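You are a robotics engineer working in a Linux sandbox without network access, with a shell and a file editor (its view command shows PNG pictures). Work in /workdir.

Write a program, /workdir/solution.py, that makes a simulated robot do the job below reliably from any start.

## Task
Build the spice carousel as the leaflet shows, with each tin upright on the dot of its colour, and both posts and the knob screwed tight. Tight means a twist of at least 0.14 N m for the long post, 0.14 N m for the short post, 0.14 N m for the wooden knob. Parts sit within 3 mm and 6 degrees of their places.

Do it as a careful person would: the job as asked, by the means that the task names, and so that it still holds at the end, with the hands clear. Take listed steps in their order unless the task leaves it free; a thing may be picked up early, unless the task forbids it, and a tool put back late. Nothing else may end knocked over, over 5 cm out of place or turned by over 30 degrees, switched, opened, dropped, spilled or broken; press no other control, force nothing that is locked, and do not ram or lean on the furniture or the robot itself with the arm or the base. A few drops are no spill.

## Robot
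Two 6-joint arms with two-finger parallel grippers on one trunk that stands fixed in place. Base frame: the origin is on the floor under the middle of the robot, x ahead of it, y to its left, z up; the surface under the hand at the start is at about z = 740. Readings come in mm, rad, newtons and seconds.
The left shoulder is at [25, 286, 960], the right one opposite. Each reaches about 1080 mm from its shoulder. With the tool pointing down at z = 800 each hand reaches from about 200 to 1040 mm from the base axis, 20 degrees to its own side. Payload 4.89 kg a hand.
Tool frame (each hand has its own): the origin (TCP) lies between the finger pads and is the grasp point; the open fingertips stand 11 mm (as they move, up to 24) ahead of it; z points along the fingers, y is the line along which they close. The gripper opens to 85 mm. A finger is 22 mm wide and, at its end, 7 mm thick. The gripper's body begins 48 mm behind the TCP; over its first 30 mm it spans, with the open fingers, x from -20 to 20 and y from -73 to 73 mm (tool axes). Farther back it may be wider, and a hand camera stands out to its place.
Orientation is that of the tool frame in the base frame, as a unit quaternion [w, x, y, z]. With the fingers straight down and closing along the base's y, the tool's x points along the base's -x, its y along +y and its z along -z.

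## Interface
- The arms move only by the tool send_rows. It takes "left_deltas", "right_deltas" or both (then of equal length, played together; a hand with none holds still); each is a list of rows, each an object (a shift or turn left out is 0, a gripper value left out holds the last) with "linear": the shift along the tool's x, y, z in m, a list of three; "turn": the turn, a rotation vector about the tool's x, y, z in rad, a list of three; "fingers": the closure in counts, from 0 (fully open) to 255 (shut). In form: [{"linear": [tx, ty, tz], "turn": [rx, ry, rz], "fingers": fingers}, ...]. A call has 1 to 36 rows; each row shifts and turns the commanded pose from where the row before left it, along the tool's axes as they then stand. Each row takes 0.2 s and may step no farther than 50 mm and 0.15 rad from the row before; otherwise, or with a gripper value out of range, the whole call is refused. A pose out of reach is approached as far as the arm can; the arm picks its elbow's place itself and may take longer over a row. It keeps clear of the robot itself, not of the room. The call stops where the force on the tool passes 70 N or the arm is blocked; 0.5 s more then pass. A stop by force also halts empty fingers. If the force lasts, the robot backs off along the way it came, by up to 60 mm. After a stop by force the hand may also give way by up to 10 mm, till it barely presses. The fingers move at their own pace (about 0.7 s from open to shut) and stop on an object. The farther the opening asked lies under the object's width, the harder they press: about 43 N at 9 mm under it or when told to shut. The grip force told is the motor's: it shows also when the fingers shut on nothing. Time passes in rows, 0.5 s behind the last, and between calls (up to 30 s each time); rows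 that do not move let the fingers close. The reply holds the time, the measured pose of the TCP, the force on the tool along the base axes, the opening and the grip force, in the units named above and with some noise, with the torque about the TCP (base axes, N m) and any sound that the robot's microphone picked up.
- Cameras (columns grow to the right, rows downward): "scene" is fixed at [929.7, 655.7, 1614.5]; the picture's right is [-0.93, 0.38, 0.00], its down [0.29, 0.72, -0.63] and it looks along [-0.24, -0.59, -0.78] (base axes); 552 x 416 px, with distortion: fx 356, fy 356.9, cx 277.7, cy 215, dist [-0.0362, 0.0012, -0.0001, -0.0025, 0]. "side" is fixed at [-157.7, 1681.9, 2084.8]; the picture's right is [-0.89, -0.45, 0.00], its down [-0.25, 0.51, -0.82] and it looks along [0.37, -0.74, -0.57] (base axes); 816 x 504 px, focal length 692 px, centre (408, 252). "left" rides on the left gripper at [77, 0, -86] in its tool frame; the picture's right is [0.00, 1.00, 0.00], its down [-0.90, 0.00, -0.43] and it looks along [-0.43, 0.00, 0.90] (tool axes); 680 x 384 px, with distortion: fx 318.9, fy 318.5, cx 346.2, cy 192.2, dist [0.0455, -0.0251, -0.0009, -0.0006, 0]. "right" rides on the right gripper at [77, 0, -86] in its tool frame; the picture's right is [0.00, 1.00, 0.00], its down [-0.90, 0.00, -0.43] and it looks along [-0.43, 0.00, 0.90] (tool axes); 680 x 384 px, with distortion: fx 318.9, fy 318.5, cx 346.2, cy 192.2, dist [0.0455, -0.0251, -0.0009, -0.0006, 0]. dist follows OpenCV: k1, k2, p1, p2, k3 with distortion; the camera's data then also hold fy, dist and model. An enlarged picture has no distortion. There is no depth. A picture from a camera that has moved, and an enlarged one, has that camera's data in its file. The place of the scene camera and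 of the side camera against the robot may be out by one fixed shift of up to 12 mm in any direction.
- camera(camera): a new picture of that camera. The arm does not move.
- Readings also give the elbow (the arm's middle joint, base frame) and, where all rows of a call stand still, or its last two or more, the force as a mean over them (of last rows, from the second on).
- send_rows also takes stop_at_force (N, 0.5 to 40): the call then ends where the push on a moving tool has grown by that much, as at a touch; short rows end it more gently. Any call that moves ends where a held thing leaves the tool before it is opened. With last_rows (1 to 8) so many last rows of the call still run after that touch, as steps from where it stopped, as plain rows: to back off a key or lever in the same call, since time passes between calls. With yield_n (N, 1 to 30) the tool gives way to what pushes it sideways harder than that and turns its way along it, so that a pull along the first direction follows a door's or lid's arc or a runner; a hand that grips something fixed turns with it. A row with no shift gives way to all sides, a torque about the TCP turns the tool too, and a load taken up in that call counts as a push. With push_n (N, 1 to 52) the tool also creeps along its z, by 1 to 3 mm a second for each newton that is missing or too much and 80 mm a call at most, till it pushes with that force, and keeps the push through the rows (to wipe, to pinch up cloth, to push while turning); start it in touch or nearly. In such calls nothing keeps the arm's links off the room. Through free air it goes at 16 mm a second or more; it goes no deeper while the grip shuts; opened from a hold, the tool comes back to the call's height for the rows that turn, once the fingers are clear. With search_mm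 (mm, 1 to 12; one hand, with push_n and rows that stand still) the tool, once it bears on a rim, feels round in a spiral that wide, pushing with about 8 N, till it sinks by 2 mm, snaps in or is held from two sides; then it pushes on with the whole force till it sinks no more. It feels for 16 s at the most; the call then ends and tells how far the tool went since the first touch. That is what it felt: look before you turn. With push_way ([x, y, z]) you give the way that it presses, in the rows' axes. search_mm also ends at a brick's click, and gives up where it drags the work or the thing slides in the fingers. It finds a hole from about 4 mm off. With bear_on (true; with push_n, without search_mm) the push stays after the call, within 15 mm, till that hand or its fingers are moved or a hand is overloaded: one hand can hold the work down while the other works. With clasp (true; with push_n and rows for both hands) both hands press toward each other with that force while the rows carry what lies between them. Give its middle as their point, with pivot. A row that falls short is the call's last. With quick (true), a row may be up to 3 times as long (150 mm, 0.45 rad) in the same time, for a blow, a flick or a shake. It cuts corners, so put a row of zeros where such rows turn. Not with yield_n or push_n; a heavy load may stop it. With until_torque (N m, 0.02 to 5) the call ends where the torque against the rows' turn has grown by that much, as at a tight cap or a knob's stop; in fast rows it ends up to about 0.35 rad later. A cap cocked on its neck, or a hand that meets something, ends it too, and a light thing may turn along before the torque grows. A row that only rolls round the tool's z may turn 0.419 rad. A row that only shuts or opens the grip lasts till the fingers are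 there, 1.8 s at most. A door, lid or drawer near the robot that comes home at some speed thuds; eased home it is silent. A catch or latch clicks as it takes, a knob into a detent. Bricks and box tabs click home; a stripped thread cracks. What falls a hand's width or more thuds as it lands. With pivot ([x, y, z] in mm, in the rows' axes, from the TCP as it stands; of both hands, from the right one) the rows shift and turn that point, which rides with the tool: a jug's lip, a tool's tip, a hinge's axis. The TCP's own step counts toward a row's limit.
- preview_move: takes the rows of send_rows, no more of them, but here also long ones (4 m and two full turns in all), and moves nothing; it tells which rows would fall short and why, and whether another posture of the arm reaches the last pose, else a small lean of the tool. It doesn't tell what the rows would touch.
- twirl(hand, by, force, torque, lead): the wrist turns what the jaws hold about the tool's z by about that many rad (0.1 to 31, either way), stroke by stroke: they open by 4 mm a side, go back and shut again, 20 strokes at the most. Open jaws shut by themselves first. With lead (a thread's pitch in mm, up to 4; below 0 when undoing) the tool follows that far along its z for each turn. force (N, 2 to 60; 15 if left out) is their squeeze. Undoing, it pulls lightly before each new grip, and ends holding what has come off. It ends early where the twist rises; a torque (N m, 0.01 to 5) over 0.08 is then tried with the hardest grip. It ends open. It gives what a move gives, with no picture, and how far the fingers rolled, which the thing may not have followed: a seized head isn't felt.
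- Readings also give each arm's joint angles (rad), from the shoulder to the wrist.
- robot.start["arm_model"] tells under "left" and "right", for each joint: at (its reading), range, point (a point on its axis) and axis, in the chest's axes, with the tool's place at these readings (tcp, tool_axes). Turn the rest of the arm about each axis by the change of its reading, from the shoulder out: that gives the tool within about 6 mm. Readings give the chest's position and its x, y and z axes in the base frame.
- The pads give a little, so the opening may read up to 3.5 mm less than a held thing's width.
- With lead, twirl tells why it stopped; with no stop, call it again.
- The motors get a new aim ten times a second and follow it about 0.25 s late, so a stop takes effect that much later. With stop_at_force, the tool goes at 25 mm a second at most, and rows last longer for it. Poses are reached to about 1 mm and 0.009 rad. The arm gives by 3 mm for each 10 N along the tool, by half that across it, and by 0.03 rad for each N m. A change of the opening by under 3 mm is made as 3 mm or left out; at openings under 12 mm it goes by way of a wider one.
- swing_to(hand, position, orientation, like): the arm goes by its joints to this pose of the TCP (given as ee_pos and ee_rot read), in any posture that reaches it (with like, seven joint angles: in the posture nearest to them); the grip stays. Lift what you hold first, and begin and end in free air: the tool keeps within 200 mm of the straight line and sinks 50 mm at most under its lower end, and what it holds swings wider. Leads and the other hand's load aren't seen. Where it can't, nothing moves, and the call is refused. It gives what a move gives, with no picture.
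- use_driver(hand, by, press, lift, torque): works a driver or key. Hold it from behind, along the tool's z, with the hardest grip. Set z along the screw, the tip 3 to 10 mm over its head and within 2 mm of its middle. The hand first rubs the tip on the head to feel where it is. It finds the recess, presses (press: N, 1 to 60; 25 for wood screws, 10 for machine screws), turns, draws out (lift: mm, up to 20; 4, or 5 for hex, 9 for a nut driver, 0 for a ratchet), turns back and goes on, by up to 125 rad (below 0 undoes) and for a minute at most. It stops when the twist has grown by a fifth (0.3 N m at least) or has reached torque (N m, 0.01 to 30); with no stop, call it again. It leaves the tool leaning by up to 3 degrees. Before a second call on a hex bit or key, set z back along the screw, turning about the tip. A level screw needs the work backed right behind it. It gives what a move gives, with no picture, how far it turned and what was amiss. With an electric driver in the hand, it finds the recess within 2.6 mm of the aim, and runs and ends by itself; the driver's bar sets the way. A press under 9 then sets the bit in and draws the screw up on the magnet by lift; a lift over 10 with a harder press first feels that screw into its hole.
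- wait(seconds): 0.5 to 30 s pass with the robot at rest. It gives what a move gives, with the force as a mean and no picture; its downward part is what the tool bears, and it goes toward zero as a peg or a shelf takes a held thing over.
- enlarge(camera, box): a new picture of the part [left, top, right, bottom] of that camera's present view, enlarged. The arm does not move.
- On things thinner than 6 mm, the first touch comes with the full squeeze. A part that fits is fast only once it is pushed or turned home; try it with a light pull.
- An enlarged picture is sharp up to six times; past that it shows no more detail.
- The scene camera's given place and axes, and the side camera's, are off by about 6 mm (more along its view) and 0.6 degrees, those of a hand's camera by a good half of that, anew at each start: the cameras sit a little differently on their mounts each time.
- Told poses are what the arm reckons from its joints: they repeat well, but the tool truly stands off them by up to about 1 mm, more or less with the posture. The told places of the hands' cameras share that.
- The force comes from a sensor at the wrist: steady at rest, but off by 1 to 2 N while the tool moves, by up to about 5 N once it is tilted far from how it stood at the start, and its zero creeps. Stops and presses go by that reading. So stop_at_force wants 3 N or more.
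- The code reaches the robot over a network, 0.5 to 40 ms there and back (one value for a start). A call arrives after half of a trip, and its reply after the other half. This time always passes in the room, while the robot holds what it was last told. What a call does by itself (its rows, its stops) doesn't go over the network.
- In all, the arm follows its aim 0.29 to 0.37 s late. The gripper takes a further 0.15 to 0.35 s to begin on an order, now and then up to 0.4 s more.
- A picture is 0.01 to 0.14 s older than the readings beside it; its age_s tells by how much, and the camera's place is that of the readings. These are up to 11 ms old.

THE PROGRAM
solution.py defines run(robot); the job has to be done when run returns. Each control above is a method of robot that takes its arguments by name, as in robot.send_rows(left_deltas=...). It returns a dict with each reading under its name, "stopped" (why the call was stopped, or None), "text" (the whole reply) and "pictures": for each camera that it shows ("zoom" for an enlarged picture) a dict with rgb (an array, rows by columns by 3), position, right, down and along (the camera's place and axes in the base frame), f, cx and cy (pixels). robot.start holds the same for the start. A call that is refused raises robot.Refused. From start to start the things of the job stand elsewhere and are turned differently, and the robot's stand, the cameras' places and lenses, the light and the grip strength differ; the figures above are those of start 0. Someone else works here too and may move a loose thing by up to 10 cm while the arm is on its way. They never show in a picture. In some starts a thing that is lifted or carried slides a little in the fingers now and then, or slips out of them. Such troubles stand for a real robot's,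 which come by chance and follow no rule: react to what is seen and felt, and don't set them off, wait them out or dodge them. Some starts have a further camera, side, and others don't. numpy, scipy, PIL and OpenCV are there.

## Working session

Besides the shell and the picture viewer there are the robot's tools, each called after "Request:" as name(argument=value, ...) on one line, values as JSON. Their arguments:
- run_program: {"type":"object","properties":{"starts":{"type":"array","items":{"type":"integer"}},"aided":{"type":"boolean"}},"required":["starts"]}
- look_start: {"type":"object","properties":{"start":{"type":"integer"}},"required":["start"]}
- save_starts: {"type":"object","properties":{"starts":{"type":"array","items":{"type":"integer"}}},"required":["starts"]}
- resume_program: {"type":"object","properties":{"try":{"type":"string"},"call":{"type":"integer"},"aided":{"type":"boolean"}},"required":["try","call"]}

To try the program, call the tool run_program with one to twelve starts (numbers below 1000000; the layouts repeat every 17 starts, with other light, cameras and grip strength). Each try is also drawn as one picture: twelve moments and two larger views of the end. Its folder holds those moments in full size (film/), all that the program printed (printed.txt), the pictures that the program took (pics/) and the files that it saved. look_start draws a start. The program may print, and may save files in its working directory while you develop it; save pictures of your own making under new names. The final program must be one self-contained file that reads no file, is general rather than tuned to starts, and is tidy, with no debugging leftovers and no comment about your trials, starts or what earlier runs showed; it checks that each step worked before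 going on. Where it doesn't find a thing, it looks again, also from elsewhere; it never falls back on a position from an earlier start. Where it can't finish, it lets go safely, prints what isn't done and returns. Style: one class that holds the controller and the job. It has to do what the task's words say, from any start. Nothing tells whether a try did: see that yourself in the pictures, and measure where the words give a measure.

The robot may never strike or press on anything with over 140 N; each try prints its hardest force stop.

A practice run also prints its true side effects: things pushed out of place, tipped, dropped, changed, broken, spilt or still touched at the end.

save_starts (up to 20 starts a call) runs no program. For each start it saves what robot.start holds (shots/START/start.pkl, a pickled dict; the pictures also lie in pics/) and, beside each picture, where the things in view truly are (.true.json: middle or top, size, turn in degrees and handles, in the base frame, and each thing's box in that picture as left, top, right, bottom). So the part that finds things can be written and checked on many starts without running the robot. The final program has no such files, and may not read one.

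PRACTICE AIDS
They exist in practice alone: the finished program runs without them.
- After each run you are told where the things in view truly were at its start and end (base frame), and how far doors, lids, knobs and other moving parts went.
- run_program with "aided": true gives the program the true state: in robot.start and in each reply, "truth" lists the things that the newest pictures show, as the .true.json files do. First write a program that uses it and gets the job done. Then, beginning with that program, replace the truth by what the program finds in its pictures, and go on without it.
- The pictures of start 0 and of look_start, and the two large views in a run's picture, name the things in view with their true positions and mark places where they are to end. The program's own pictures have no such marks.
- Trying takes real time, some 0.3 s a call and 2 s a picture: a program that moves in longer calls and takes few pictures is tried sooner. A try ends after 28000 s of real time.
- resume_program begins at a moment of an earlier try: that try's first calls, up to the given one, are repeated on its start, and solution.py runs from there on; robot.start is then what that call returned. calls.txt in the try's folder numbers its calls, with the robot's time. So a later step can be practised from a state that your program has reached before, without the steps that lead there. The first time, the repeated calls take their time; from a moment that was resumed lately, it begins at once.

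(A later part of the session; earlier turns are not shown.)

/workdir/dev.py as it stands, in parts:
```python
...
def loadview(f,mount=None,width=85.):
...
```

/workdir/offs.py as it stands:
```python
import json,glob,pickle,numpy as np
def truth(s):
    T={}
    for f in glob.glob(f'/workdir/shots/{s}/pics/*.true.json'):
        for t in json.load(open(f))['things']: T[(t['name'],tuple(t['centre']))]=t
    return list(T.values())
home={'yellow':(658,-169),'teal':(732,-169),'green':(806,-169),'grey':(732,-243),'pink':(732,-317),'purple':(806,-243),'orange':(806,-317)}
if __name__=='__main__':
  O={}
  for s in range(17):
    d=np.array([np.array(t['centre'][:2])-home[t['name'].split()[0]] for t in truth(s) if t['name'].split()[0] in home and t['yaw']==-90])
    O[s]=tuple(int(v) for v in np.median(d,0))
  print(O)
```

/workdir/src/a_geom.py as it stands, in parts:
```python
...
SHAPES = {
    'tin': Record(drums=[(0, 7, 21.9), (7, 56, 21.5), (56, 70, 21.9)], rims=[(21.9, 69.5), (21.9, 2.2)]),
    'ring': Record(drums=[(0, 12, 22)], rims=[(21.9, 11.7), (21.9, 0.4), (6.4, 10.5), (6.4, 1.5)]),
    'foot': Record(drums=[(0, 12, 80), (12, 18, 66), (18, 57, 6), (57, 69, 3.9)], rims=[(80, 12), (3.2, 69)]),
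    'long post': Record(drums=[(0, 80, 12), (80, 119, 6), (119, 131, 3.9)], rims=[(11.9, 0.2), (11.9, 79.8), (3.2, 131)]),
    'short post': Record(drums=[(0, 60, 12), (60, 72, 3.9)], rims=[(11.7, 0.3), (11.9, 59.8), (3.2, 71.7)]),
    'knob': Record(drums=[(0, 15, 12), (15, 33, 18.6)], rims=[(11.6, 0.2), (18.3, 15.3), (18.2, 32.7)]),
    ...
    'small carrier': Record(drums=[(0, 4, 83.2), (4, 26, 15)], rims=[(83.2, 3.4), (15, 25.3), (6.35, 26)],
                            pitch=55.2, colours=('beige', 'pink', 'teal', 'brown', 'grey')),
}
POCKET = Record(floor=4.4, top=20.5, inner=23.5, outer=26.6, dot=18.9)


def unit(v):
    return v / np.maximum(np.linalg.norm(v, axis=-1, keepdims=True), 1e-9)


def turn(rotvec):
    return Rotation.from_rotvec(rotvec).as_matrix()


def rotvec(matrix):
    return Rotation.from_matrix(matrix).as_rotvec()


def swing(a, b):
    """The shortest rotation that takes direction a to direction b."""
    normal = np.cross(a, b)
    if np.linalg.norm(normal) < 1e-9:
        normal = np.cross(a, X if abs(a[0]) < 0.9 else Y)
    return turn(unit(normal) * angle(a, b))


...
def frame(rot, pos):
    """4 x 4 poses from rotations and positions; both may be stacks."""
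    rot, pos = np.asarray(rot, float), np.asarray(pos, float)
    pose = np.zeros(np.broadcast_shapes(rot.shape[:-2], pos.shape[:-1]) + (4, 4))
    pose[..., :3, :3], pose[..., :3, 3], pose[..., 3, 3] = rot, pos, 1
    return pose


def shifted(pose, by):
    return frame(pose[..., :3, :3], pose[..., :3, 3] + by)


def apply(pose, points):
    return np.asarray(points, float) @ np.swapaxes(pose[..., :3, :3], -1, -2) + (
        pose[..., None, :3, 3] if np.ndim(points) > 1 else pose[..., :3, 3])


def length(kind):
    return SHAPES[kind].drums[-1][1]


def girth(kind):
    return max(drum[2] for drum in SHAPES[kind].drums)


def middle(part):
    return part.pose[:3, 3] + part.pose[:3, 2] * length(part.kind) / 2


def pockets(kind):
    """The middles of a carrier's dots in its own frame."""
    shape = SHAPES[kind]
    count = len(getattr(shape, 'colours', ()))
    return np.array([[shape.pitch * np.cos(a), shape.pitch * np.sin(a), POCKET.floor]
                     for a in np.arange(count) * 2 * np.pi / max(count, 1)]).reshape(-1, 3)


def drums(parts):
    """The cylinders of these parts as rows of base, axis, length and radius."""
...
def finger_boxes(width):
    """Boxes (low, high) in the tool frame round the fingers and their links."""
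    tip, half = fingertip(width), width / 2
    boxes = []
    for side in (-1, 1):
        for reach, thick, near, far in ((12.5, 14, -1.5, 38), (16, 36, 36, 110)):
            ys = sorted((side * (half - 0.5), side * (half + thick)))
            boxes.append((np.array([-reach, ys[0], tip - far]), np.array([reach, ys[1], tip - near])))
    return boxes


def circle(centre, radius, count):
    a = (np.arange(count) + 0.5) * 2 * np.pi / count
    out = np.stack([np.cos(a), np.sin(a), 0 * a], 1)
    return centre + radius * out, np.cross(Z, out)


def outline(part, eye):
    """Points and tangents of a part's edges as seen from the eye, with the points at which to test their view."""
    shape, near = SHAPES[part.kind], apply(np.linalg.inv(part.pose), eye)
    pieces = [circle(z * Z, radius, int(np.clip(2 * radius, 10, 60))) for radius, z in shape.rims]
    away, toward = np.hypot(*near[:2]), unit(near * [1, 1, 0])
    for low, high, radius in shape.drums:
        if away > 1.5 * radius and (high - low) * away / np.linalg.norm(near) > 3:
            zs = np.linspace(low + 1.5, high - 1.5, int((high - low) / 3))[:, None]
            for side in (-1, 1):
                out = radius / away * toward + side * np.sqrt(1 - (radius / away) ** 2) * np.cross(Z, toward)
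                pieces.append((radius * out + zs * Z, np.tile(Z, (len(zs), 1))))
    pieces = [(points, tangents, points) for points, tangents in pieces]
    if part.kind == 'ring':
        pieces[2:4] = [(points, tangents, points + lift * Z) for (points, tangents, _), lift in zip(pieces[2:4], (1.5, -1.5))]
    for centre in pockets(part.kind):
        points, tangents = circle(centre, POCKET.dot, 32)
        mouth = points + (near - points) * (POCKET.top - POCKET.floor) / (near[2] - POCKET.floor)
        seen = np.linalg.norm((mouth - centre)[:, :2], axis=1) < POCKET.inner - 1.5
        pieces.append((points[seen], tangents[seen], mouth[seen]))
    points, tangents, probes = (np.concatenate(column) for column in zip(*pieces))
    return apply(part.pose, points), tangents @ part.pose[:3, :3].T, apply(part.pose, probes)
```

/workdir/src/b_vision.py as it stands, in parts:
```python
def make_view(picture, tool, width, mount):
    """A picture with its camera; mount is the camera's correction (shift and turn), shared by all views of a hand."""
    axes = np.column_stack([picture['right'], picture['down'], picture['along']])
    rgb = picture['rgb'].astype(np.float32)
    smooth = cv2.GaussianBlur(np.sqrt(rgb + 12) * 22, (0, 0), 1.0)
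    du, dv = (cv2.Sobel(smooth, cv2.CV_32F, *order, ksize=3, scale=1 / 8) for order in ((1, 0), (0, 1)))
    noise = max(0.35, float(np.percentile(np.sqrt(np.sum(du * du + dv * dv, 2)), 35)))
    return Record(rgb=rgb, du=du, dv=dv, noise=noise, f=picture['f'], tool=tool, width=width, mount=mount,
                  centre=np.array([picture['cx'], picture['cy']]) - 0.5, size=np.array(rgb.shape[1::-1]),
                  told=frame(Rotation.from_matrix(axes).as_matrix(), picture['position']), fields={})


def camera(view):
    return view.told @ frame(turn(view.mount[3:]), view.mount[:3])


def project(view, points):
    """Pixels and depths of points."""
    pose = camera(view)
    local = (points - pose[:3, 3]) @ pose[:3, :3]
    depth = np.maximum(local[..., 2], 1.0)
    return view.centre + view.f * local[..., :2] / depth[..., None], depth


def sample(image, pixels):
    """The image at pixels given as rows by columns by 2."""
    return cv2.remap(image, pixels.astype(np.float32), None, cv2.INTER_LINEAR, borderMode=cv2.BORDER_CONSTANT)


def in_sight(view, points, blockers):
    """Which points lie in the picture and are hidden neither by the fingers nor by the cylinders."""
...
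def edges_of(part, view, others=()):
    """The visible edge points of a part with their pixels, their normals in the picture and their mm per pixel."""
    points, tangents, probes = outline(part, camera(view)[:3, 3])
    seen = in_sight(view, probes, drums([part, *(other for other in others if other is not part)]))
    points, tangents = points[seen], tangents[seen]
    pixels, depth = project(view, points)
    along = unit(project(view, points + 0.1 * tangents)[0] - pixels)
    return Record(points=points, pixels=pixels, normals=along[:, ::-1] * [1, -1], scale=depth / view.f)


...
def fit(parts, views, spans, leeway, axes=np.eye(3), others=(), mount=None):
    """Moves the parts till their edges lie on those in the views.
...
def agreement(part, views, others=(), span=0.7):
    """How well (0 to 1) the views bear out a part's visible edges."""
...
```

View /workdir/m1.png

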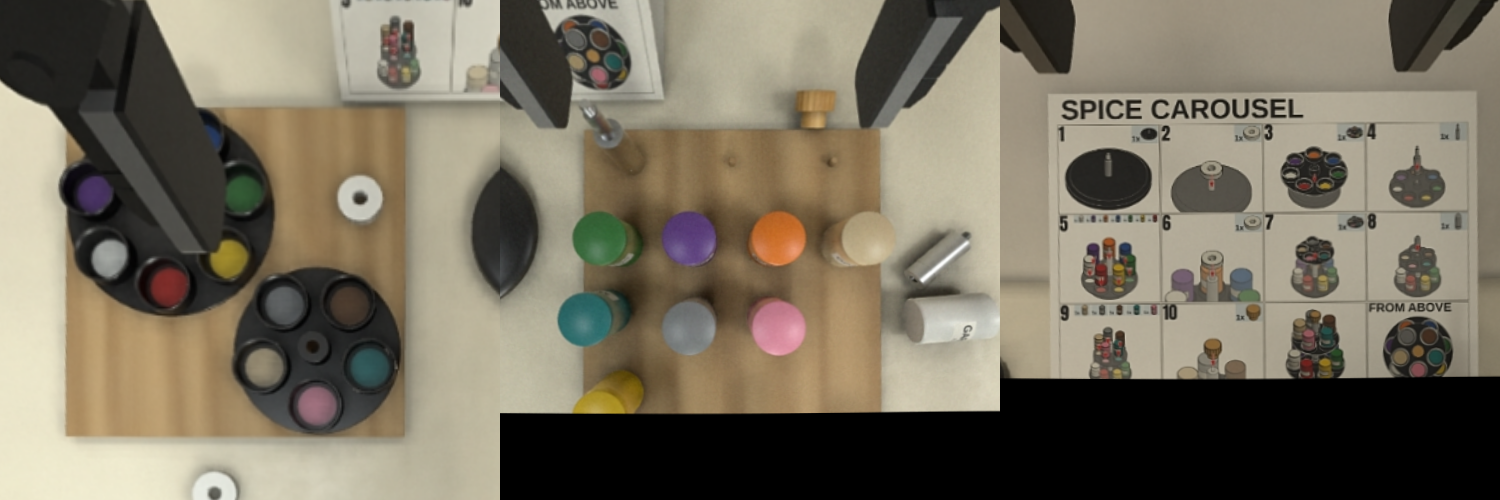

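```bash
cd /workdir
python3 - <<'E'
s=open('src/a_geom.py').read()
s=s.replace('''POCKET = Record(''','''POCKET = Record(''')
s=s.replace('''colours=('beige', 'pink', 'teal', 'brown', 'grey')),
}''','''colours=('beige', 'pink', 'teal', 'brown', 'grey')),
    'carrier board': Record(drums=[], rims=[], size=(328, 339)),
    'tin board': Record(drums=[], rims=[], size=(300, 297)),
    'leaflet': Record(drums=[], rims=[], size=(308, 428)),
}
BOARD_HEIGHT = 9.0
PEGS = [(118.5, 101, BOARD_HEIGHT), (118.5, 1, BOARD_HEIGHT), (118.5, -99, BOARD_HEIGHT)]
LEAFLET_SLOPE = np.array([0.5, 0.0, 0.866])''')
s=s.replace('''    return SHAPES[kind].drums[-1][1]
''','''    return max((drum[1] for drum in SHAPES[kind].drums), default=0.0)
''')
s=s.replace('''def outline(part, eye):
    """Points and tangents of a part's edges as seen from the eye, with the points at which to test their view."""
    shape, near = SHAPES[part.kind], apply(np.linalg.inv(part.pose), eye)
    pieces = [circle(z * Z, radius, int(np.clip(2 * radius, 10, 60))) for radius, z in shape.rims]
''','''def line(start, end, step):
    start, end = np.asarray(start, float), np.asarray(end, float)
    count = max(int(np.linalg.norm(end - start) / step), 1)
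    return start + (np.arange(count)[:, None] + 0.5) / count * (end - start), np.tile(unit(end - start), (count, 1))


def straight_edges(kind, step):
    """The straight edges of a board or of the leaflet and its panels, as points and tangents."""
    if not hasattr(SHAPES[kind], 'size'):
        return []
    deep, wide = SHAPES[kind].size
    if kind == 'leaflet':
        rungs = [line(s * LEAFLET_SLOPE - 205 * Y, s * LEAFLET_SLOPE + 205 * Y, step) for s in (9, 98, 187, 276, deep)]
        return rungs + [line(y * Y, y * Y + 276 * LEAFLET_SLOPE, step) for y in (-wide / 2, -102.5, 0, 102.5, wide / 2)]
    corners = [(x * deep / 2, y * wide / 2, BOARD_HEIGHT) for x, y in ((-1, -1), (1, -1), (1, 1), (-1, 1))]
    return [line(corners[i - 1], corners[i], step) for i in range(4)]


def outline(part, eye):
    """Points and tangents of a part's edges as seen from the eye, with the points at which to test their view."""
    shape, near = SHAPES[part.kind], apply(np.linalg.inv(part.pose), eye)
    pieces = [circle(z * Z, radius, int(np.clip(2 * radius, 10, 60))) for radius, z in shape.rims]
    pieces += straight_edges(part.kind, 12)
''')
s=s.replace('''                zs = np.linspace''','''                zs = np.linspace''')
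s=s.replace('''            zs = np.linspace(low + 1.5, high - 1.5, int((high - low) / 3))[:, None]
            for side in (-1, 1):
                out = radius / away * toward + side * np.sqrt(1 - (radius / away) ** 2) * np.cross(Z, toward)
                pieces.append((radius * out + zs * Z, np.tile(Z, (len(zs), 1))))
''','''            for side in (-1, 1):
                out = radius / away * toward + side * np.sqrt(1 - (radius / away) ** 2) * np.array([-toward[1], toward[0], 0])
                pieces.append(line(radius * out + low * Z, radius * out + high * Z, 3))
''')
s=s.replace('''    a = (np.arange(count) + 0.5) * 2 * np.pi / count
    out = np.stack([np.cos(a), np.sin(a), 0 * a], 1)
    return centre + radius * out, np.cross(Z, out)
''','''    a = (np.arange(count) + 0.5) * 2 * np.pi / count
    out = np.stack([np.cos(a), np.sin(a), 0 * a], 1)
    return centre + radius * out, out[:, [1, 0, 2]] * [-1, 1, 0]
''')
s+='''

def lowest(part):
    """The height of a part's lowest point."""
    axis = part.pose[:3, 2]
    return min(part.pose[2, 3] + z * axis[2] - radius * np.hypot(*axis[:2])
               for low, high, radius in SHAPES[part.kind].drums for z in (low, high))


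def drum_distance(rows, points):
    """The distance of each point from each cylinder, below zero inside it."""
    start = points[..., None, :] - rows[:, :3]
    along = np.sum(start * rows[:, 3:6], -1)
    radial = np.sqrt(np.maximum(np.sum(start * start, -1) - along ** 2, 0)) - rows[:, 7]
    axial = np.maximum(-along, along - rows[:, 6])
    return np.hypot(np.maximum(radial, 0), np.maximum(axial, 0)) + np.minimum(np.maximum(radial, axial), 0)


def spheres(part):
    """Spheres (rows of middle and radius) in a part's own frame that trace its surface."""
    rows = []
    for low, high, radius in SHAPES[part.kind].drums:
        ball = min(radius, (high - low) / 2, 6)
        for z in np.linspace(low + ball, high - ball, int((high - low) / 12) + 1):
            ring = circle(z * Z, radius - ball, int(np.clip((radius - ball) / 1.5, 1, 36)))[0]
            rows.append(np.column_stack([ring, np.full(len(ring), ball)]))
    rows += [[[*(at + 8 * Z), 8]] for centre in pockets(part.kind) for at in circle(centre, POCKET.outer - 8, 6)[0]]
    return np.concatenate(rows)


def overlap(a, b):
    """How deep two parts reach into one another."""
    if np.linalg.norm(middle(a) - middle(b)) > sum(girth(p.kind) + length(p.kind) / 2 for p in (a, b)):
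        return -np.inf
    depths = []
    for one, other in ((a, b), (b, a)):
        balls = spheres(one)
        depths.append(np.max(balls[:, 3:] - drum_distance(drums([other]), apply(one.pose, balls[:, :3]))))
    return max(depths)
'''
open('src/a_geom.py','w').write(s)
s=open('src/b_vision.py').read()
s=s.replace("Record(rgb=rgb, du=du,","Record(rgb=rgb, smooth=smooth, du=du,").replace(", fields={})",")")
open('src/b_vision.py','w').write(s)
E
cat > src/c_detect.py <<'E'


def edge_map(views, area, z):
    """Edge directions (doubled angles) that the views show in a level plane, averaged; edges at that height add up."""
    xs, ys = np.arange(area[0], area[1], CELL), np.arange(area[2], area[3], CELL)
    coarse = np.stack(np.meshgrid(xs[2::4], ys[2::4], [z], indexing='ij'), -1)[:, :, 0]
    total, count = np.zeros((len(xs), len(ys), 2), np.float32), np.zeros((len(xs), len(ys)), np.float32)
    for view in views:
        seen = in_sight(view, coarse.reshape(-1, 3), ()).reshape(coarse.shape[:2]).astype(np.float32)
        if not seen.any():
            continue
        seen = cv2.erode(cv2.resize(seen, count.shape[::-1], interpolation=cv2.INTER_NEAREST), np.ones((5, 5)))
        pose = camera(view)
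        lens = np.array([[view.f, 0, view.centre[0]], [0, view.f, view.centre[1]], [0, 0, 1]])
        warp = lens @ pose[:3, :3].T @ np.column_stack([CELL * Y, CELL * X, np.array([xs[0], ys[0], z]) - pose[:3, 3]])
        flat = cv2.warpPerspective(view.smooth, warp, count.shape[::-1], flags=cv2.INTER_LINEAR | cv2.WARP_INVERSE_MAP)
        dx, dy = (cv2.Sobel(flat, cv2.CV_32F, *order, ksize=3, scale=1 / 8) for order in ((0, 1), (1, 0)))
        xx, yy, xy = (cv2.transform(a * b, np.ones((1, 3))) for a, b in ((dx, dx), (dy, dy), (dx, dy)))
        weight = seen / (cv2.dilate(xx + yy, np.ones((3, 3))) + (3 * view.noise) ** 2)
        total += np.dstack([(yy - xx) * weight, -2 * xy * weight])
        count += seen
    return total / np.maximum(count, 1.5)[..., None]


def stances(kind):
    """The ways in which a thing may rest: its pose over the origin of its support, and its level edges seen from above."""
    shape, size = SHAPES[kind], length(kind)
    if not shape.drums:
        edges = straight_edges(kind, CELL)[:5]
        return [(frame(turn(a * Z), 0 * Z), [(p @ turn(a * Z).T, t @ turn(a * Z).T) for p, t in edges])
                for a in np.radians(np.arange(-6, 7, 2))]
    rims = {'tin': [(22, 70)], 'ring': [(22, 12), (7, 12)], 'foot': [(80, 12)], 'knob': [(18.5, 33)],
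            'long post': [(12, 40), (12, 60), (12, 80), (6, 100), (5, 120)], 'short post': [(12, 40), (12, 60)]}
    edges = [circle(z * Z, radius, int(4 * radius)) for radius, z in rims.get(kind, [(girth(kind), 4)])]
    ways = [(np.eye(4), edges)]
    if kind in ROLLING:
        rest = girth(kind) - (3 if kind == 'knob' else 0)
        for a in np.arange(16) * np.pi / (8 if kind == 'knob' else 16):
            axis, side = turn(a * Z)[:, :2].T
            edges = [line((low - size / 2) * axis + s * (radius + 0.5) * side + rest * Z,
                          (high - size / 2) * axis + s * (radius + 0.5) * side + rest * Z, 1)
                     for low, high, radius in shape.drums if radius > 5 for s in (-1, 1)]
            ends = [(0, shape.drums[0][2]), max((high, radius) for _, high, radius in shape.drums if radius > 5)]
            edges += [line((z - size / 2) * axis - radius * side + rest * Z, (z - size / 2) * axis + radius * side + rest * Z, 1)
                      for z, radius in ends]
            ways.append((frame(swing(Z, axis), rest * Z - size / 2 * axis), edges))
    return ways


def guesses(kind, maps, area, levels, count):
    """The poses at which the edge maps look most like this thing, so many standing and so many lying."""
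    best = {}
    for pose, edges in stances(kind):
        points, tangents = (np.concatenate(column) for column in zip(*edges))
        half = int(np.abs(points[:, :2]).max() / CELL) + 3
        cells = np.round(points[:, :2] / CELL).astype(int) + half
        doubled = np.stack([tangents[:, 0] ** 2 - tangents[:, 1] ** 2, 2 * tangents[:, 0] * tangents[:, 1]], 1)
        for level in levels:
            heights, score = np.round((points[:, 2] + level) / 3) * 3, 0
            for z in np.unique(heights):
                kernel = np.zeros((2 * half + 1, 2 * half + 1, 2), np.float32)
                np.add.at(kernel, tuple(cells[heights == z].T), doubled[heights == z] / len(points))
                kernel = cv2.GaussianBlur(kernel, (0, 0), 0.6)
                for channel in (0, 1):
                    score = score + cv2.filter2D(maps(z)[..., channel], -1, kernel[..., channel], borderType=cv2.BORDER_CONSTANT)
            peaks = np.argwhere((score == cv2.dilate(score, np.ones((9, 9)))) & (score > 0.5 * score.max()))
            for i, j in peaks[np.argsort(-score[tuple(peaks.T)])[:count]]:
                at = np.array([area[0] + CELL * i, area[2] + CELL * j, level])
                best.setdefault(pose[2, 2] > 0.5, []).append((score[i, j], at, shifted(pose, at)))
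    poses = []
    for found in best.values():
        kept = []
        for score, at, pose in sorted(found, key=lambda guess: -guess[0]):
            if len(kept) < count and all(np.linalg.norm((at - other)[:2]) > 9 for other in kept):
                kept.append(at)
                poses.append((score,pose))
    return poses
E
sed -i "s/^BOARD_HEIGHT = 9.0/ROLLING = ('tin', 'long post', 'short post', 'knob')\nCELL = 2.0\nBOARD_HEIGHT = 9.0/" src/a_geom.py
cat > t3.py <<'E'
from dev import *
import functools,time,sys
from offs import truth
O={0:(0,0),1:(-50,200),2:(50,100),3:(-100,150),4:(-150,150),5:(0,50),6:(-100,0),7:(0,100),8:(-150,0),9:(-50,150),10:(-50,100),11:(-50,150),12:(-100,50),13:(-150,100),14:(-50,150),15:(50,200),16:(-100,50)}
for s in range(17):
    vs=[loadview(f'sv/s{s}_{i}') for i in (0,1,5)]
    area=(250,1200,-600,800); t=time.time()
    maps=functools.lru_cache(None)(lambda z:edge_map(vs,area,z))
    out=f'{s:2d}'
    for k in('tin board','carrier board','leaflet','foot'):
        g=guesses(k,maps,area,[740],3); ps=[]
        for sc,pose in g:
            p=Record(kind=k,pose=pose); fit([p],vs,[16,12,8,5,3,2],[30,30,3,.003,.003,.1]); ps.append((agreement(p,vs,span=2),sc,p))
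        ps.sort(key=lambda x:-x[0]); a,sc,p=ps[0]
        out+=' | %.2f %.2f %s %4.1f'%(a,sc,(p.pose[:3,3]-[*O[s],0]).round(0),np.degrees(rotvec(p.pose[:3,:3])[2]))
    print(out,'%.1fs'%(time.time()-t))
E
python3 t3.py
```

```text
 0 | 0.52 0.36 [754. 303. 746.]  0.8 | 0.61 0.46 [768. 323. 744.]  0.7 | 0.19 0.07 [ 617. -235.  735.] -0.4 | 0.47 0.47 [693.   7. 739.] -0.0 1.5s
 1 | 0.53 0.34 [763. 297. 742.] -0.2 | 0.80 0.47 [777. 318. 740.] -0.2 | 0.43 0.12 [941. 210. 740.]  1.3 | 0.57 0.43 [697. 235. 748.] -0.0 1.4s
 2 | 0.54 0.28 [ 768. -286.  747.]  0.4 | 0.61 0.43 [756. 332. 738.]  0.4 | 0.15 0.13 [311.  70. 741.]  0.2 | 0.62 0.50 [703.  24. 738.] -0.0 1.4s
 3 | 0.48 0.34 [ 775. -274.  736.] -0.0 | 0.63 0.48 [778. 319. 738.]  0.2 | 0.38 0.12 [941. 120. 743.]  1.3 | 0.63 0.55 [699.  23. 736.]  0.0 1.4s
 4 | 0.57 0.35 [ 769. -277.  739.] -0.5 | 0.76 0.65 [776. 318. 742.] -0.2 | 0.54 0.11 [942.   9. 742.] -0.4 | 0.65 0.60 [775.  13. 740.] -0.0 1.4s
 5 | 0.48 0.35 [ 773. -281.  739.] -0.4 | 0.48 0.28 [773. 311. 741.] -0.1 | 0.31 0.08 [944. 230. 740.] -2.6 | 0.50 0.47 [754. -11. 735.]  0.0 1.5s
 6 | 0.46 0.32 [761. 290. 738.] -0.1 | 0.70 0.56 [774. 311. 738.] -0.0 | 0.23 0.09 [942. 229. 740.]  3.5 | 0.54 0.53 [820.  20. 737.]  0.0 1.5s
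 7 | 0.51 0.33 [ 772. -267.  741.] -0.5 | 0.43 0.38 [782. 319. 743.]  0.2 | 0.20 0.07 [ 563. -324.  741.] -1.2 | 0.73 0.47 [743.  24. 737.] -0.0 1.5s
 8 | 0.47 0.34 [ 774. -274.  739.] -0.1 | 0.64 0.63 [778. 315. 741.] -0.1 | 0.53 0.11 [946.  14. 741.] -0.1 | 0.57 0.58 [720.  11. 744.] -0.0 1.5s
 9 | 0.47 0.32 [ 775. -279.  732.] -0.1 | 0.72 0.60 [779. 313. 740.]  0.0 | 0.39 0.12 [946. 207. 738.]  1.7 | 0.54 0.58 [714.   4. 741.] -0.0 1.5s
10 | 0.50 0.31 [ 779. -287.  733.]  0.2 | 0.58 0.31 [770. 316. 746.]  0.3 | 0.17 0.08 [600. 361. 739.]  0.5 | 0.46 0.45 [701.  10. 743.]  0.0 1.6s
11 | 0.46 0.36 [764. 295. 742.]  0.6 | 0.74 0.40 [778. 315. 740.]  0.6 | 0.37 0.12 [944. 221. 740.]  2.7 | 0.55 0.49 [700. 231. 747.]  0.0 1.5s
12 | 0.60 0.33 [ 772. -279.  737.] -0.0 | 0.54 0.45 [774. 316. 738.]  0.1 | 0.35 0.10 [937. 222. 741.]  1.3 | 0.69 0.52 [802.  19. 736.]  0.0 1.5s
13 | 0.40 0.29 [ 770. -286.  745.] -0.1 | 0.71 0.60 [777. 317. 740.]  0.2 | 0.46 0.11 [1142. -384.  740.] -0.9 | 0.57 0.58 [766.  45. 739.]  0.0 1.5s
14 | 0.55 0.27 [ 775. -283.  745.]  0.0 | 0.81 0.28 [756. 299. 752.] -0.8 | 0.35 0.10 [924. 246. 741.] -0.6 | 0.52 0.45 [745. -10. 746.]  0.0 1.5s
15 | 0.69 0.40 [ 768. -282.  741.]  0.0 | 0.68 0.47 [776. 308. 736.] -0.3 | 0.17 0.14 [ 493. -243.  740.] -0.0 | 0.67 0.60 [822.  19. 742.]  0.0 1.5s
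16 | 0.55 0.31 [ 774. -277.  737.] -0.2 | 0.60 0.31 [767. 327. 734.] -3.3 | 0.45 0.07 [944.  20. 740.] -0.9 | 0.62 0.48 [695.   2. 736.]  0.0 1.5s
```

```bash
cd /workdir
cat > src/d_arm.py <<'E'


def arm_geometry(model, chest):
    """Link lengths and offsets of an arm from its joint axes."""
    point, across, along = np.array(model['point']), np.array(model['axis'][1]), np.array(model['tool_axes'])[2]
    hand = (np.array(model['tcp']) - point[5]) @ along
    wrist = np.array(model['tcp']) - hand * along
    upper, fore, knuckle = (np.linalg.norm(np.cross(link, across))
                            for link in (point[3] - point[1], point[4] - point[3], wrist - point[4]))
    return Record(base=point[0] + chest, hand=hand, side=(wrist - point[0]) @ across, upper=upper, fore=fore, knuckle=knuckle)


def wrist_axes(arm, position, along):
    """The wrist's middle, the common axis of the arm's bending joints and the axis of the last but one joint."""
    wrist = position - arm.hand * along
    offset = wrist - arm.base
    radius = np.maximum(np.hypot(offset[..., 0], offset[..., 1]), abs(arm.side) + 1)
    heading = np.arctan2(offset[..., 1], offset[..., 0]) - np.arcsin(arm.side / radius)
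    across = np.stack([-np.sin(heading), np.cos(heading), 0 * heading], -1)
    return wrist, across, unit(np.cross(along, across))


def posture(arm, tools):
    """For tool poses: whether the arm reaches them with room to spare, the wrist's roll, and spheres round its links."""
    along = tools[..., :3, 2]
    wrist, across, outward = wrist_axes(arm, tools[..., :3, 3], along)
    knuckle = wrist - arm.knuckle * outward
    tip = knuckle - arm.side * across
    span = np.linalg.norm(tip - arm.base, axis=-1, keepdims=True)
    run = (arm.upper ** 2 - arm.fore ** 2 + span ** 2) / (2 * span)
    ahead = (tip - arm.base) / span
    elbow = arm.base + run * ahead + np.sqrt(np.maximum(arm.upper ** 2 - run ** 2, 0)) * np.cross(ahead, across)
    roll = np.arctan2(np.sum(np.cross(tools[..., :3, 0], outward) * along, -1), -np.sum(outward * tools[..., :3, 0], -1))
    spare = np.minimum(arm.upper + arm.fore - 9 - span[..., 0], np.sum((tip - arm.base) * np.cross(across, Z), -1) - 130)
    reached = (spare > 0) & (np.abs(roll) < ROLL_LIMIT) & (np.abs(np.sum(along * across, -1)) < 0.92)
    joints = [wrist, knuckle, tip] + [tip + share * (elbow - tip) for share in (0.18, 0.36, 0.54, 0.75, 1.0)]
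    return Record(reached=reached, spare=spare, roll=roll, links=np.stack(joints, -2))


def tool_pose(arm, position, along, roll):
    """Tool poses from their positions, their pointing directions and the wrist's roll."""
    outward = wrist_axes(arm, position, along)[2]
    roll = np.asarray(roll)[..., None]
    x = -outward * np.cos(roll) - np.cross(along, outward) * np.sin(roll)
    return frame(np.stack([x, np.cross(along, x), along + 0 * x], -1), position)


def leg(arm, start, end, step):
    """Poses from start to end in a straight line that begins and ends gently and keeps the wrist within its range."""
    rolls = posture(arm, np.array([start, end])).roll
    bend = rotvec(swing(start[:3, 2], end[:3, 2]))
    size = max(np.linalg.norm(end[:3, 3] - start[:3, 3]) / step, (abs(rolls[1] - rolls[0]) + np.linalg.norm(bend)) / 0.11)
    count = int(size) + 1
    pace = np.minimum(np.minimum(np.arange(count + 2) + 1, np.arange(count + 2)[::-1] + 1), 3) if size > 1.5 else np.ones(count)
    share = np.cumsum(pace) / pace.sum()
    return tool_pose(arm, start[:3, 3] + share[:, None] * (end[:3, 3] - start[:3, 3]),
                     turn(share[:, None] * bend) @ start[:3, 2], rolls[0] + share * (rolls[1] - rolls[0]))


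def hand_spheres(width, tip):
    """Spheres (rows of middle and radius) in the tool frame that trace the fingers, the gripper and its camera."""
    rows = []
    for side in (-1, 1):
        for back, thick in ((0, 7), (4, 9.5), (9, 11.5), (16, 12.5), (26, 13), (37, 14)):
            rows += [(x, side * (width / 2 + y), tip - back, 0)
                     for x in np.linspace(-11, 11, 5 if back < 10 else 3) for y in (0, thick)]
        outer = 60 + width * 0.15
        for y, z in ((width / 2 + 9, tip - 48), (width / 2 + 23, tip - 56), ((width / 2 + 13 + outer) / 2, tip - 74),
                     (outer - 9, -78), (width / 4 + 12, -52), (36, -85)):
            rows += [(x, side * y, z, 10) for x in (-8, 8)]
    rows += [(x, y, -58, 10) for x in (-9, 9) for y in (-12, 0, 12)] + [(0, 0, -85, 24)]
    rows += [(20 * np.cos(a), 20 * np.sin(a), -120, 20) for a in np.arange(8) * np.pi / 4]
    rows += [(0, 0, z, 42) for z in (-150, -190)]
    rows += [(-46, y, z, 14) for y in (-9, 9) for z in (-102, -124)] + [(85, y, -105, 22) for y in (-8, 8)] + [(55, 0, -125, 12)]
    return np.array(rows, float)
E
cat >> src/b_vision.py <<'E'


def search(part, views, poses, tolerance, others=()):
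    """Moves a part to the one of these poses at which its edges run along most edges of the views."""
    total = np.zeros(len(poses))
    for view in views:
        edges = edges_of(part, view, others)
        if len(edges.points) < 6:
            continue
        uu, vv, uv = (np.sum(a * b, 2) for a, b in ((view.du, view.du), (view.dv, view.dv), (view.du, view.dv)))
        field = np.dstack([vv - uu, -2 * uv]) / (cv2.dilate(uu + vv, np.ones((5, 5))) + (3 * view.noise) ** 2)[..., None]
        field = cv2.GaussianBlur(field, (0, 0), max(tolerance / np.median(edges.scale), 0.7))
        moves, some = poses @ np.linalg.inv(part.pose), slice(None, None, len(edges.points) // 150 + 1)
        pixels = project(view, apply(moves, edges.points[some]))[0]
        along = unit(project(view, apply(moves, edges.points[some] + 0.1 * edges.tangents[some]))[0] - pixels)
        seen = sample(field, pixels)
        total += np.sum(seen[..., 0] * (along[..., 0] ** 2 - along[..., 1] ** 2) + seen[..., 1] * 2 * along.prod(-1), 1)
    part.pose = poses[np.argmax(total)]


def variations(part, shifts, turns):
    """The poses of a part under every combination of these shifts and of these turns about its middle."""
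    spins, centre = turn(np.reshape(turns, (-1, 3))), middle(part)
    turned = frame(spins @ part.pose[:3, :3], centre + spins @ (part.pose[:3, 3] - centre))
    return shifted(turned[:, None], np.reshape(shifts, (1, -1, 3))).reshape(-1, 4, 4)


def lattice(first, second, reach, step):
    """Shifts on a grid along two directions; reach gives how far it goes either way along each."""
    a, b = (step * np.arange(-(r // step), r // step + 1) for r in reach)
    return (a[:, None, None] * first + b[None, :, None] * second).reshape(-1, 3)
E
cat >> src/c_detect.py <<'E'


def find_boards(views, area, level):
    """The two boards, as the rectangles of their sizes that are much browner just inside than just outside."""
    cell = 2 * CELL
    xs, ys = np.arange(area[0], area[1], cell), np.arange(area[2], area[3], cell)
    points = np.stack(np.meshgrid(xs, ys, [level + BOARD_HEIGHT], indexing='ij'), -1)[:, :, 0]
    total, count = 0, 1e-3
    for view in views:
        seen = in_sight(view, points.reshape(-1, 3), ()).reshape(points.shape[:2])
        rgb = sample(view.rgb / white_of(view), project(view, points)[0])
        total, count = total + seen * np.clip((rgb[..., 0] - rgb[..., 2]) / (rgb[..., 0] + rgb[..., 2] + 0.3), 0, 0.2), count + seen
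    brown, boards = (total / count).astype(np.float32), []
    for kind in ('carrier board', 'tin board'):
        best = (0, None)
        grid = np.stack(np.meshgrid(*[cell * np.arange(-60, 61)] * 2, [0], indexing='ij'), -1)[:, :, 0]
        for yaw in np.radians(np.arange(-9, 10, 3)):
            out = np.max(np.abs(grid @ turn(yaw * Z))[..., :2] - np.array(SHAPES[kind].size) / 2, -1)
            inside, outside = (out < -2) & (out > -20), (out > 2) & (out < 20)
            score = cv2.filter2D(brown, -1, inside / inside.sum() - outside / outside.sum(), borderType=cv2.BORDER_CONSTANT)
            for board in boards:
                score[np.linalg.norm(points - board.pose[:3, 3], axis=-1) < 280] = 0
            if score.max() > best[0]:
                best = score.max(), frame(turn(yaw * Z), points.reshape(-1, 3)[score.argmax()] - BOARD_HEIGHT * Z)
        if best[0] > 0.04:
            boards.append(Record(kind=kind, pose=best[1], score=best[0]))
    return boards


def white_of(view):
    """The colour of the pale table top in a view."""
    pixels = view.rgb[::4, ::4].reshape(-1, 3)
    low, high = np.percentile(pixels.min(1), (70, 92))
    return pixels[(pixels.min(1) >= low) & (pixels.min(1) <= high)].mean(0)
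E
python3 - <<'E'
s=open('/workdir/src/b_vision.py').read()
s=s.replace("Record(points=points, pixels=pixels,","Record(points=points, tangents=tangents, pixels=pixels,")
open('/workdir/src/b_vision.py','w').write(s)
s=open('/workdir/src/a_geom.py').read()
s=s.replace("CELL = 2.0\n","CELL = 2.0\nROLL_LIMIT = 2.9\n")
open('/workdir/src/a_geom.py','w').write(s)
E
cat > t3.py <<'E'
from dev import *
import pickle,time
O={0:(0,0),1:(-50,200),2:(50,100),3:(-100,150),4:(-150,150),5:(0,50),6:(-100,0),7:(0,100),8:(-150,0),9:(-50,150),10:(-50,100),11:(-50,150),12:(-100,50),13:(-150,100),14:(-50,150),15:(50,200),16:(-100,50)}
for s in range(17):
    vs=[loadview(f'sv/s{s}_{i}') for i in (0,1)]; t=time.time()
    b=find_boards(vs,(200,1200,-750,950),740)
    print(s,[(round(float(p.score),2),(p.pose[:2,3]-O[s]).round(),round(np.degrees(rotvec(p.pose[:3,:3])[2]))) for p in b],'%.1f'%(time.time()-t))
d=pickle.load(open('shots/0/start.pkl','rb'))
for h in('left','right'):
    arm=arm_geometry(d['arm_model'][h],np.array(d['chest position'])); q=d[h+'_ee_rot']
    T=frame(Rotation.from_quat(q[1:]+q[:1]).as_matrix(),d[h+'_ee_pos']); p=posture(arm,T); print(arm,p.roll,p.links[-1],d[h+'_elbow'],abs(tool_pose(arm,T[:3,3],T[:3,2],p.roll)-T).max())
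E
python3 t3.py
```

```text
0 [(0.1, array([768., 322.]), 0), (0.11, array([ 776., -282.]), 0)] 0.2
1 [(0.1, array([778., 318.]), 0), (0.1, array([ 774., -278.]), 0)] 0.2
2 [(0.06, array([ 782., -266.]), 0), (0.06, array([742., 306.]), 0)] 0.2
3 [(0.09, array([780., 320.]), 0), (0.11, array([ 772., -276.]), 0)] 0.2
4 [(0.1, array([778., 320.]), 0), (0.09, array([ 766., -280.]), 0)] 0.2
5 [(0.1, array([772., 308.]), 0), (0.12, array([ 772., -280.]), 0)] 0.2
6 [(0.1, array([776., 310.]), 0), (0.11, array([ 776., -278.]), 0)] 0.2
7 [(0.07, array([780., 318.]), 0), (0.11, array([ 772., -278.]), 0)] 0.2
8 [(0.12, array([778., 314.]), 0), (0.11, array([ 774., -278.]), 0)] 0.2
9 [(0.1, array([782., 312.]), 0), (0.11, array([ 774., -276.]), 0)] 0.2
10 [(0.08, array([770., 314.]), 0), (0.1, array([ 774., -286.]), 0)] 0.2
11 [(0.09, array([778., 312.]), 0), (0.11, array([ 774., -280.]), 0)] 0.2
12 [(0.08, array([776., 312.]), 0), (0.11, array([ 772., -276.]), 0)] 0.2
13 [(0.09, array([778., 318.]), 0), (0.1, array([ 770., -286.]), 0)] 0.2
14 [(0.07, array([758., 300.]), 0), (0.1, array([ 774., -284.]), 0)] 0.2
15 [(0.1, array([778., 306.]), 0), (0.09, array([ 770., -282.]), 0)] 0.2
16 [(0.1, array([764., 324.]), -3), (0.12, array([ 772., -276.]), 0)] 0.2
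namespace(base=array([ 59.9, 419.9, 960.1]), hand=np.float64(241.98448), side=np.float64(-133.96674725501435), upper=np.float64(424.9627969912455), fore=np.float64(392.0006827396709), knuckle=np.float64(100.03886334649253)) -0.2522925833662796 [ 101.42  409.2  1382.89] [99.9, 402.0, 1383.0] 2.775562852464202e-17
namespace(base=array([  59.9, -420.1,  960.1]), hand=np.float64(242.03157), side=np.float64(133.9328523211743), upper=np.float64(425.02730939063304), fore=np.float64(392.0148493309778), knuckle=np.float64(100.02109967917387)) -0.16720150429786682 [ 112.51 -428.98 1381.77] [112.9, -421.9, 1382.1] 0.0
```

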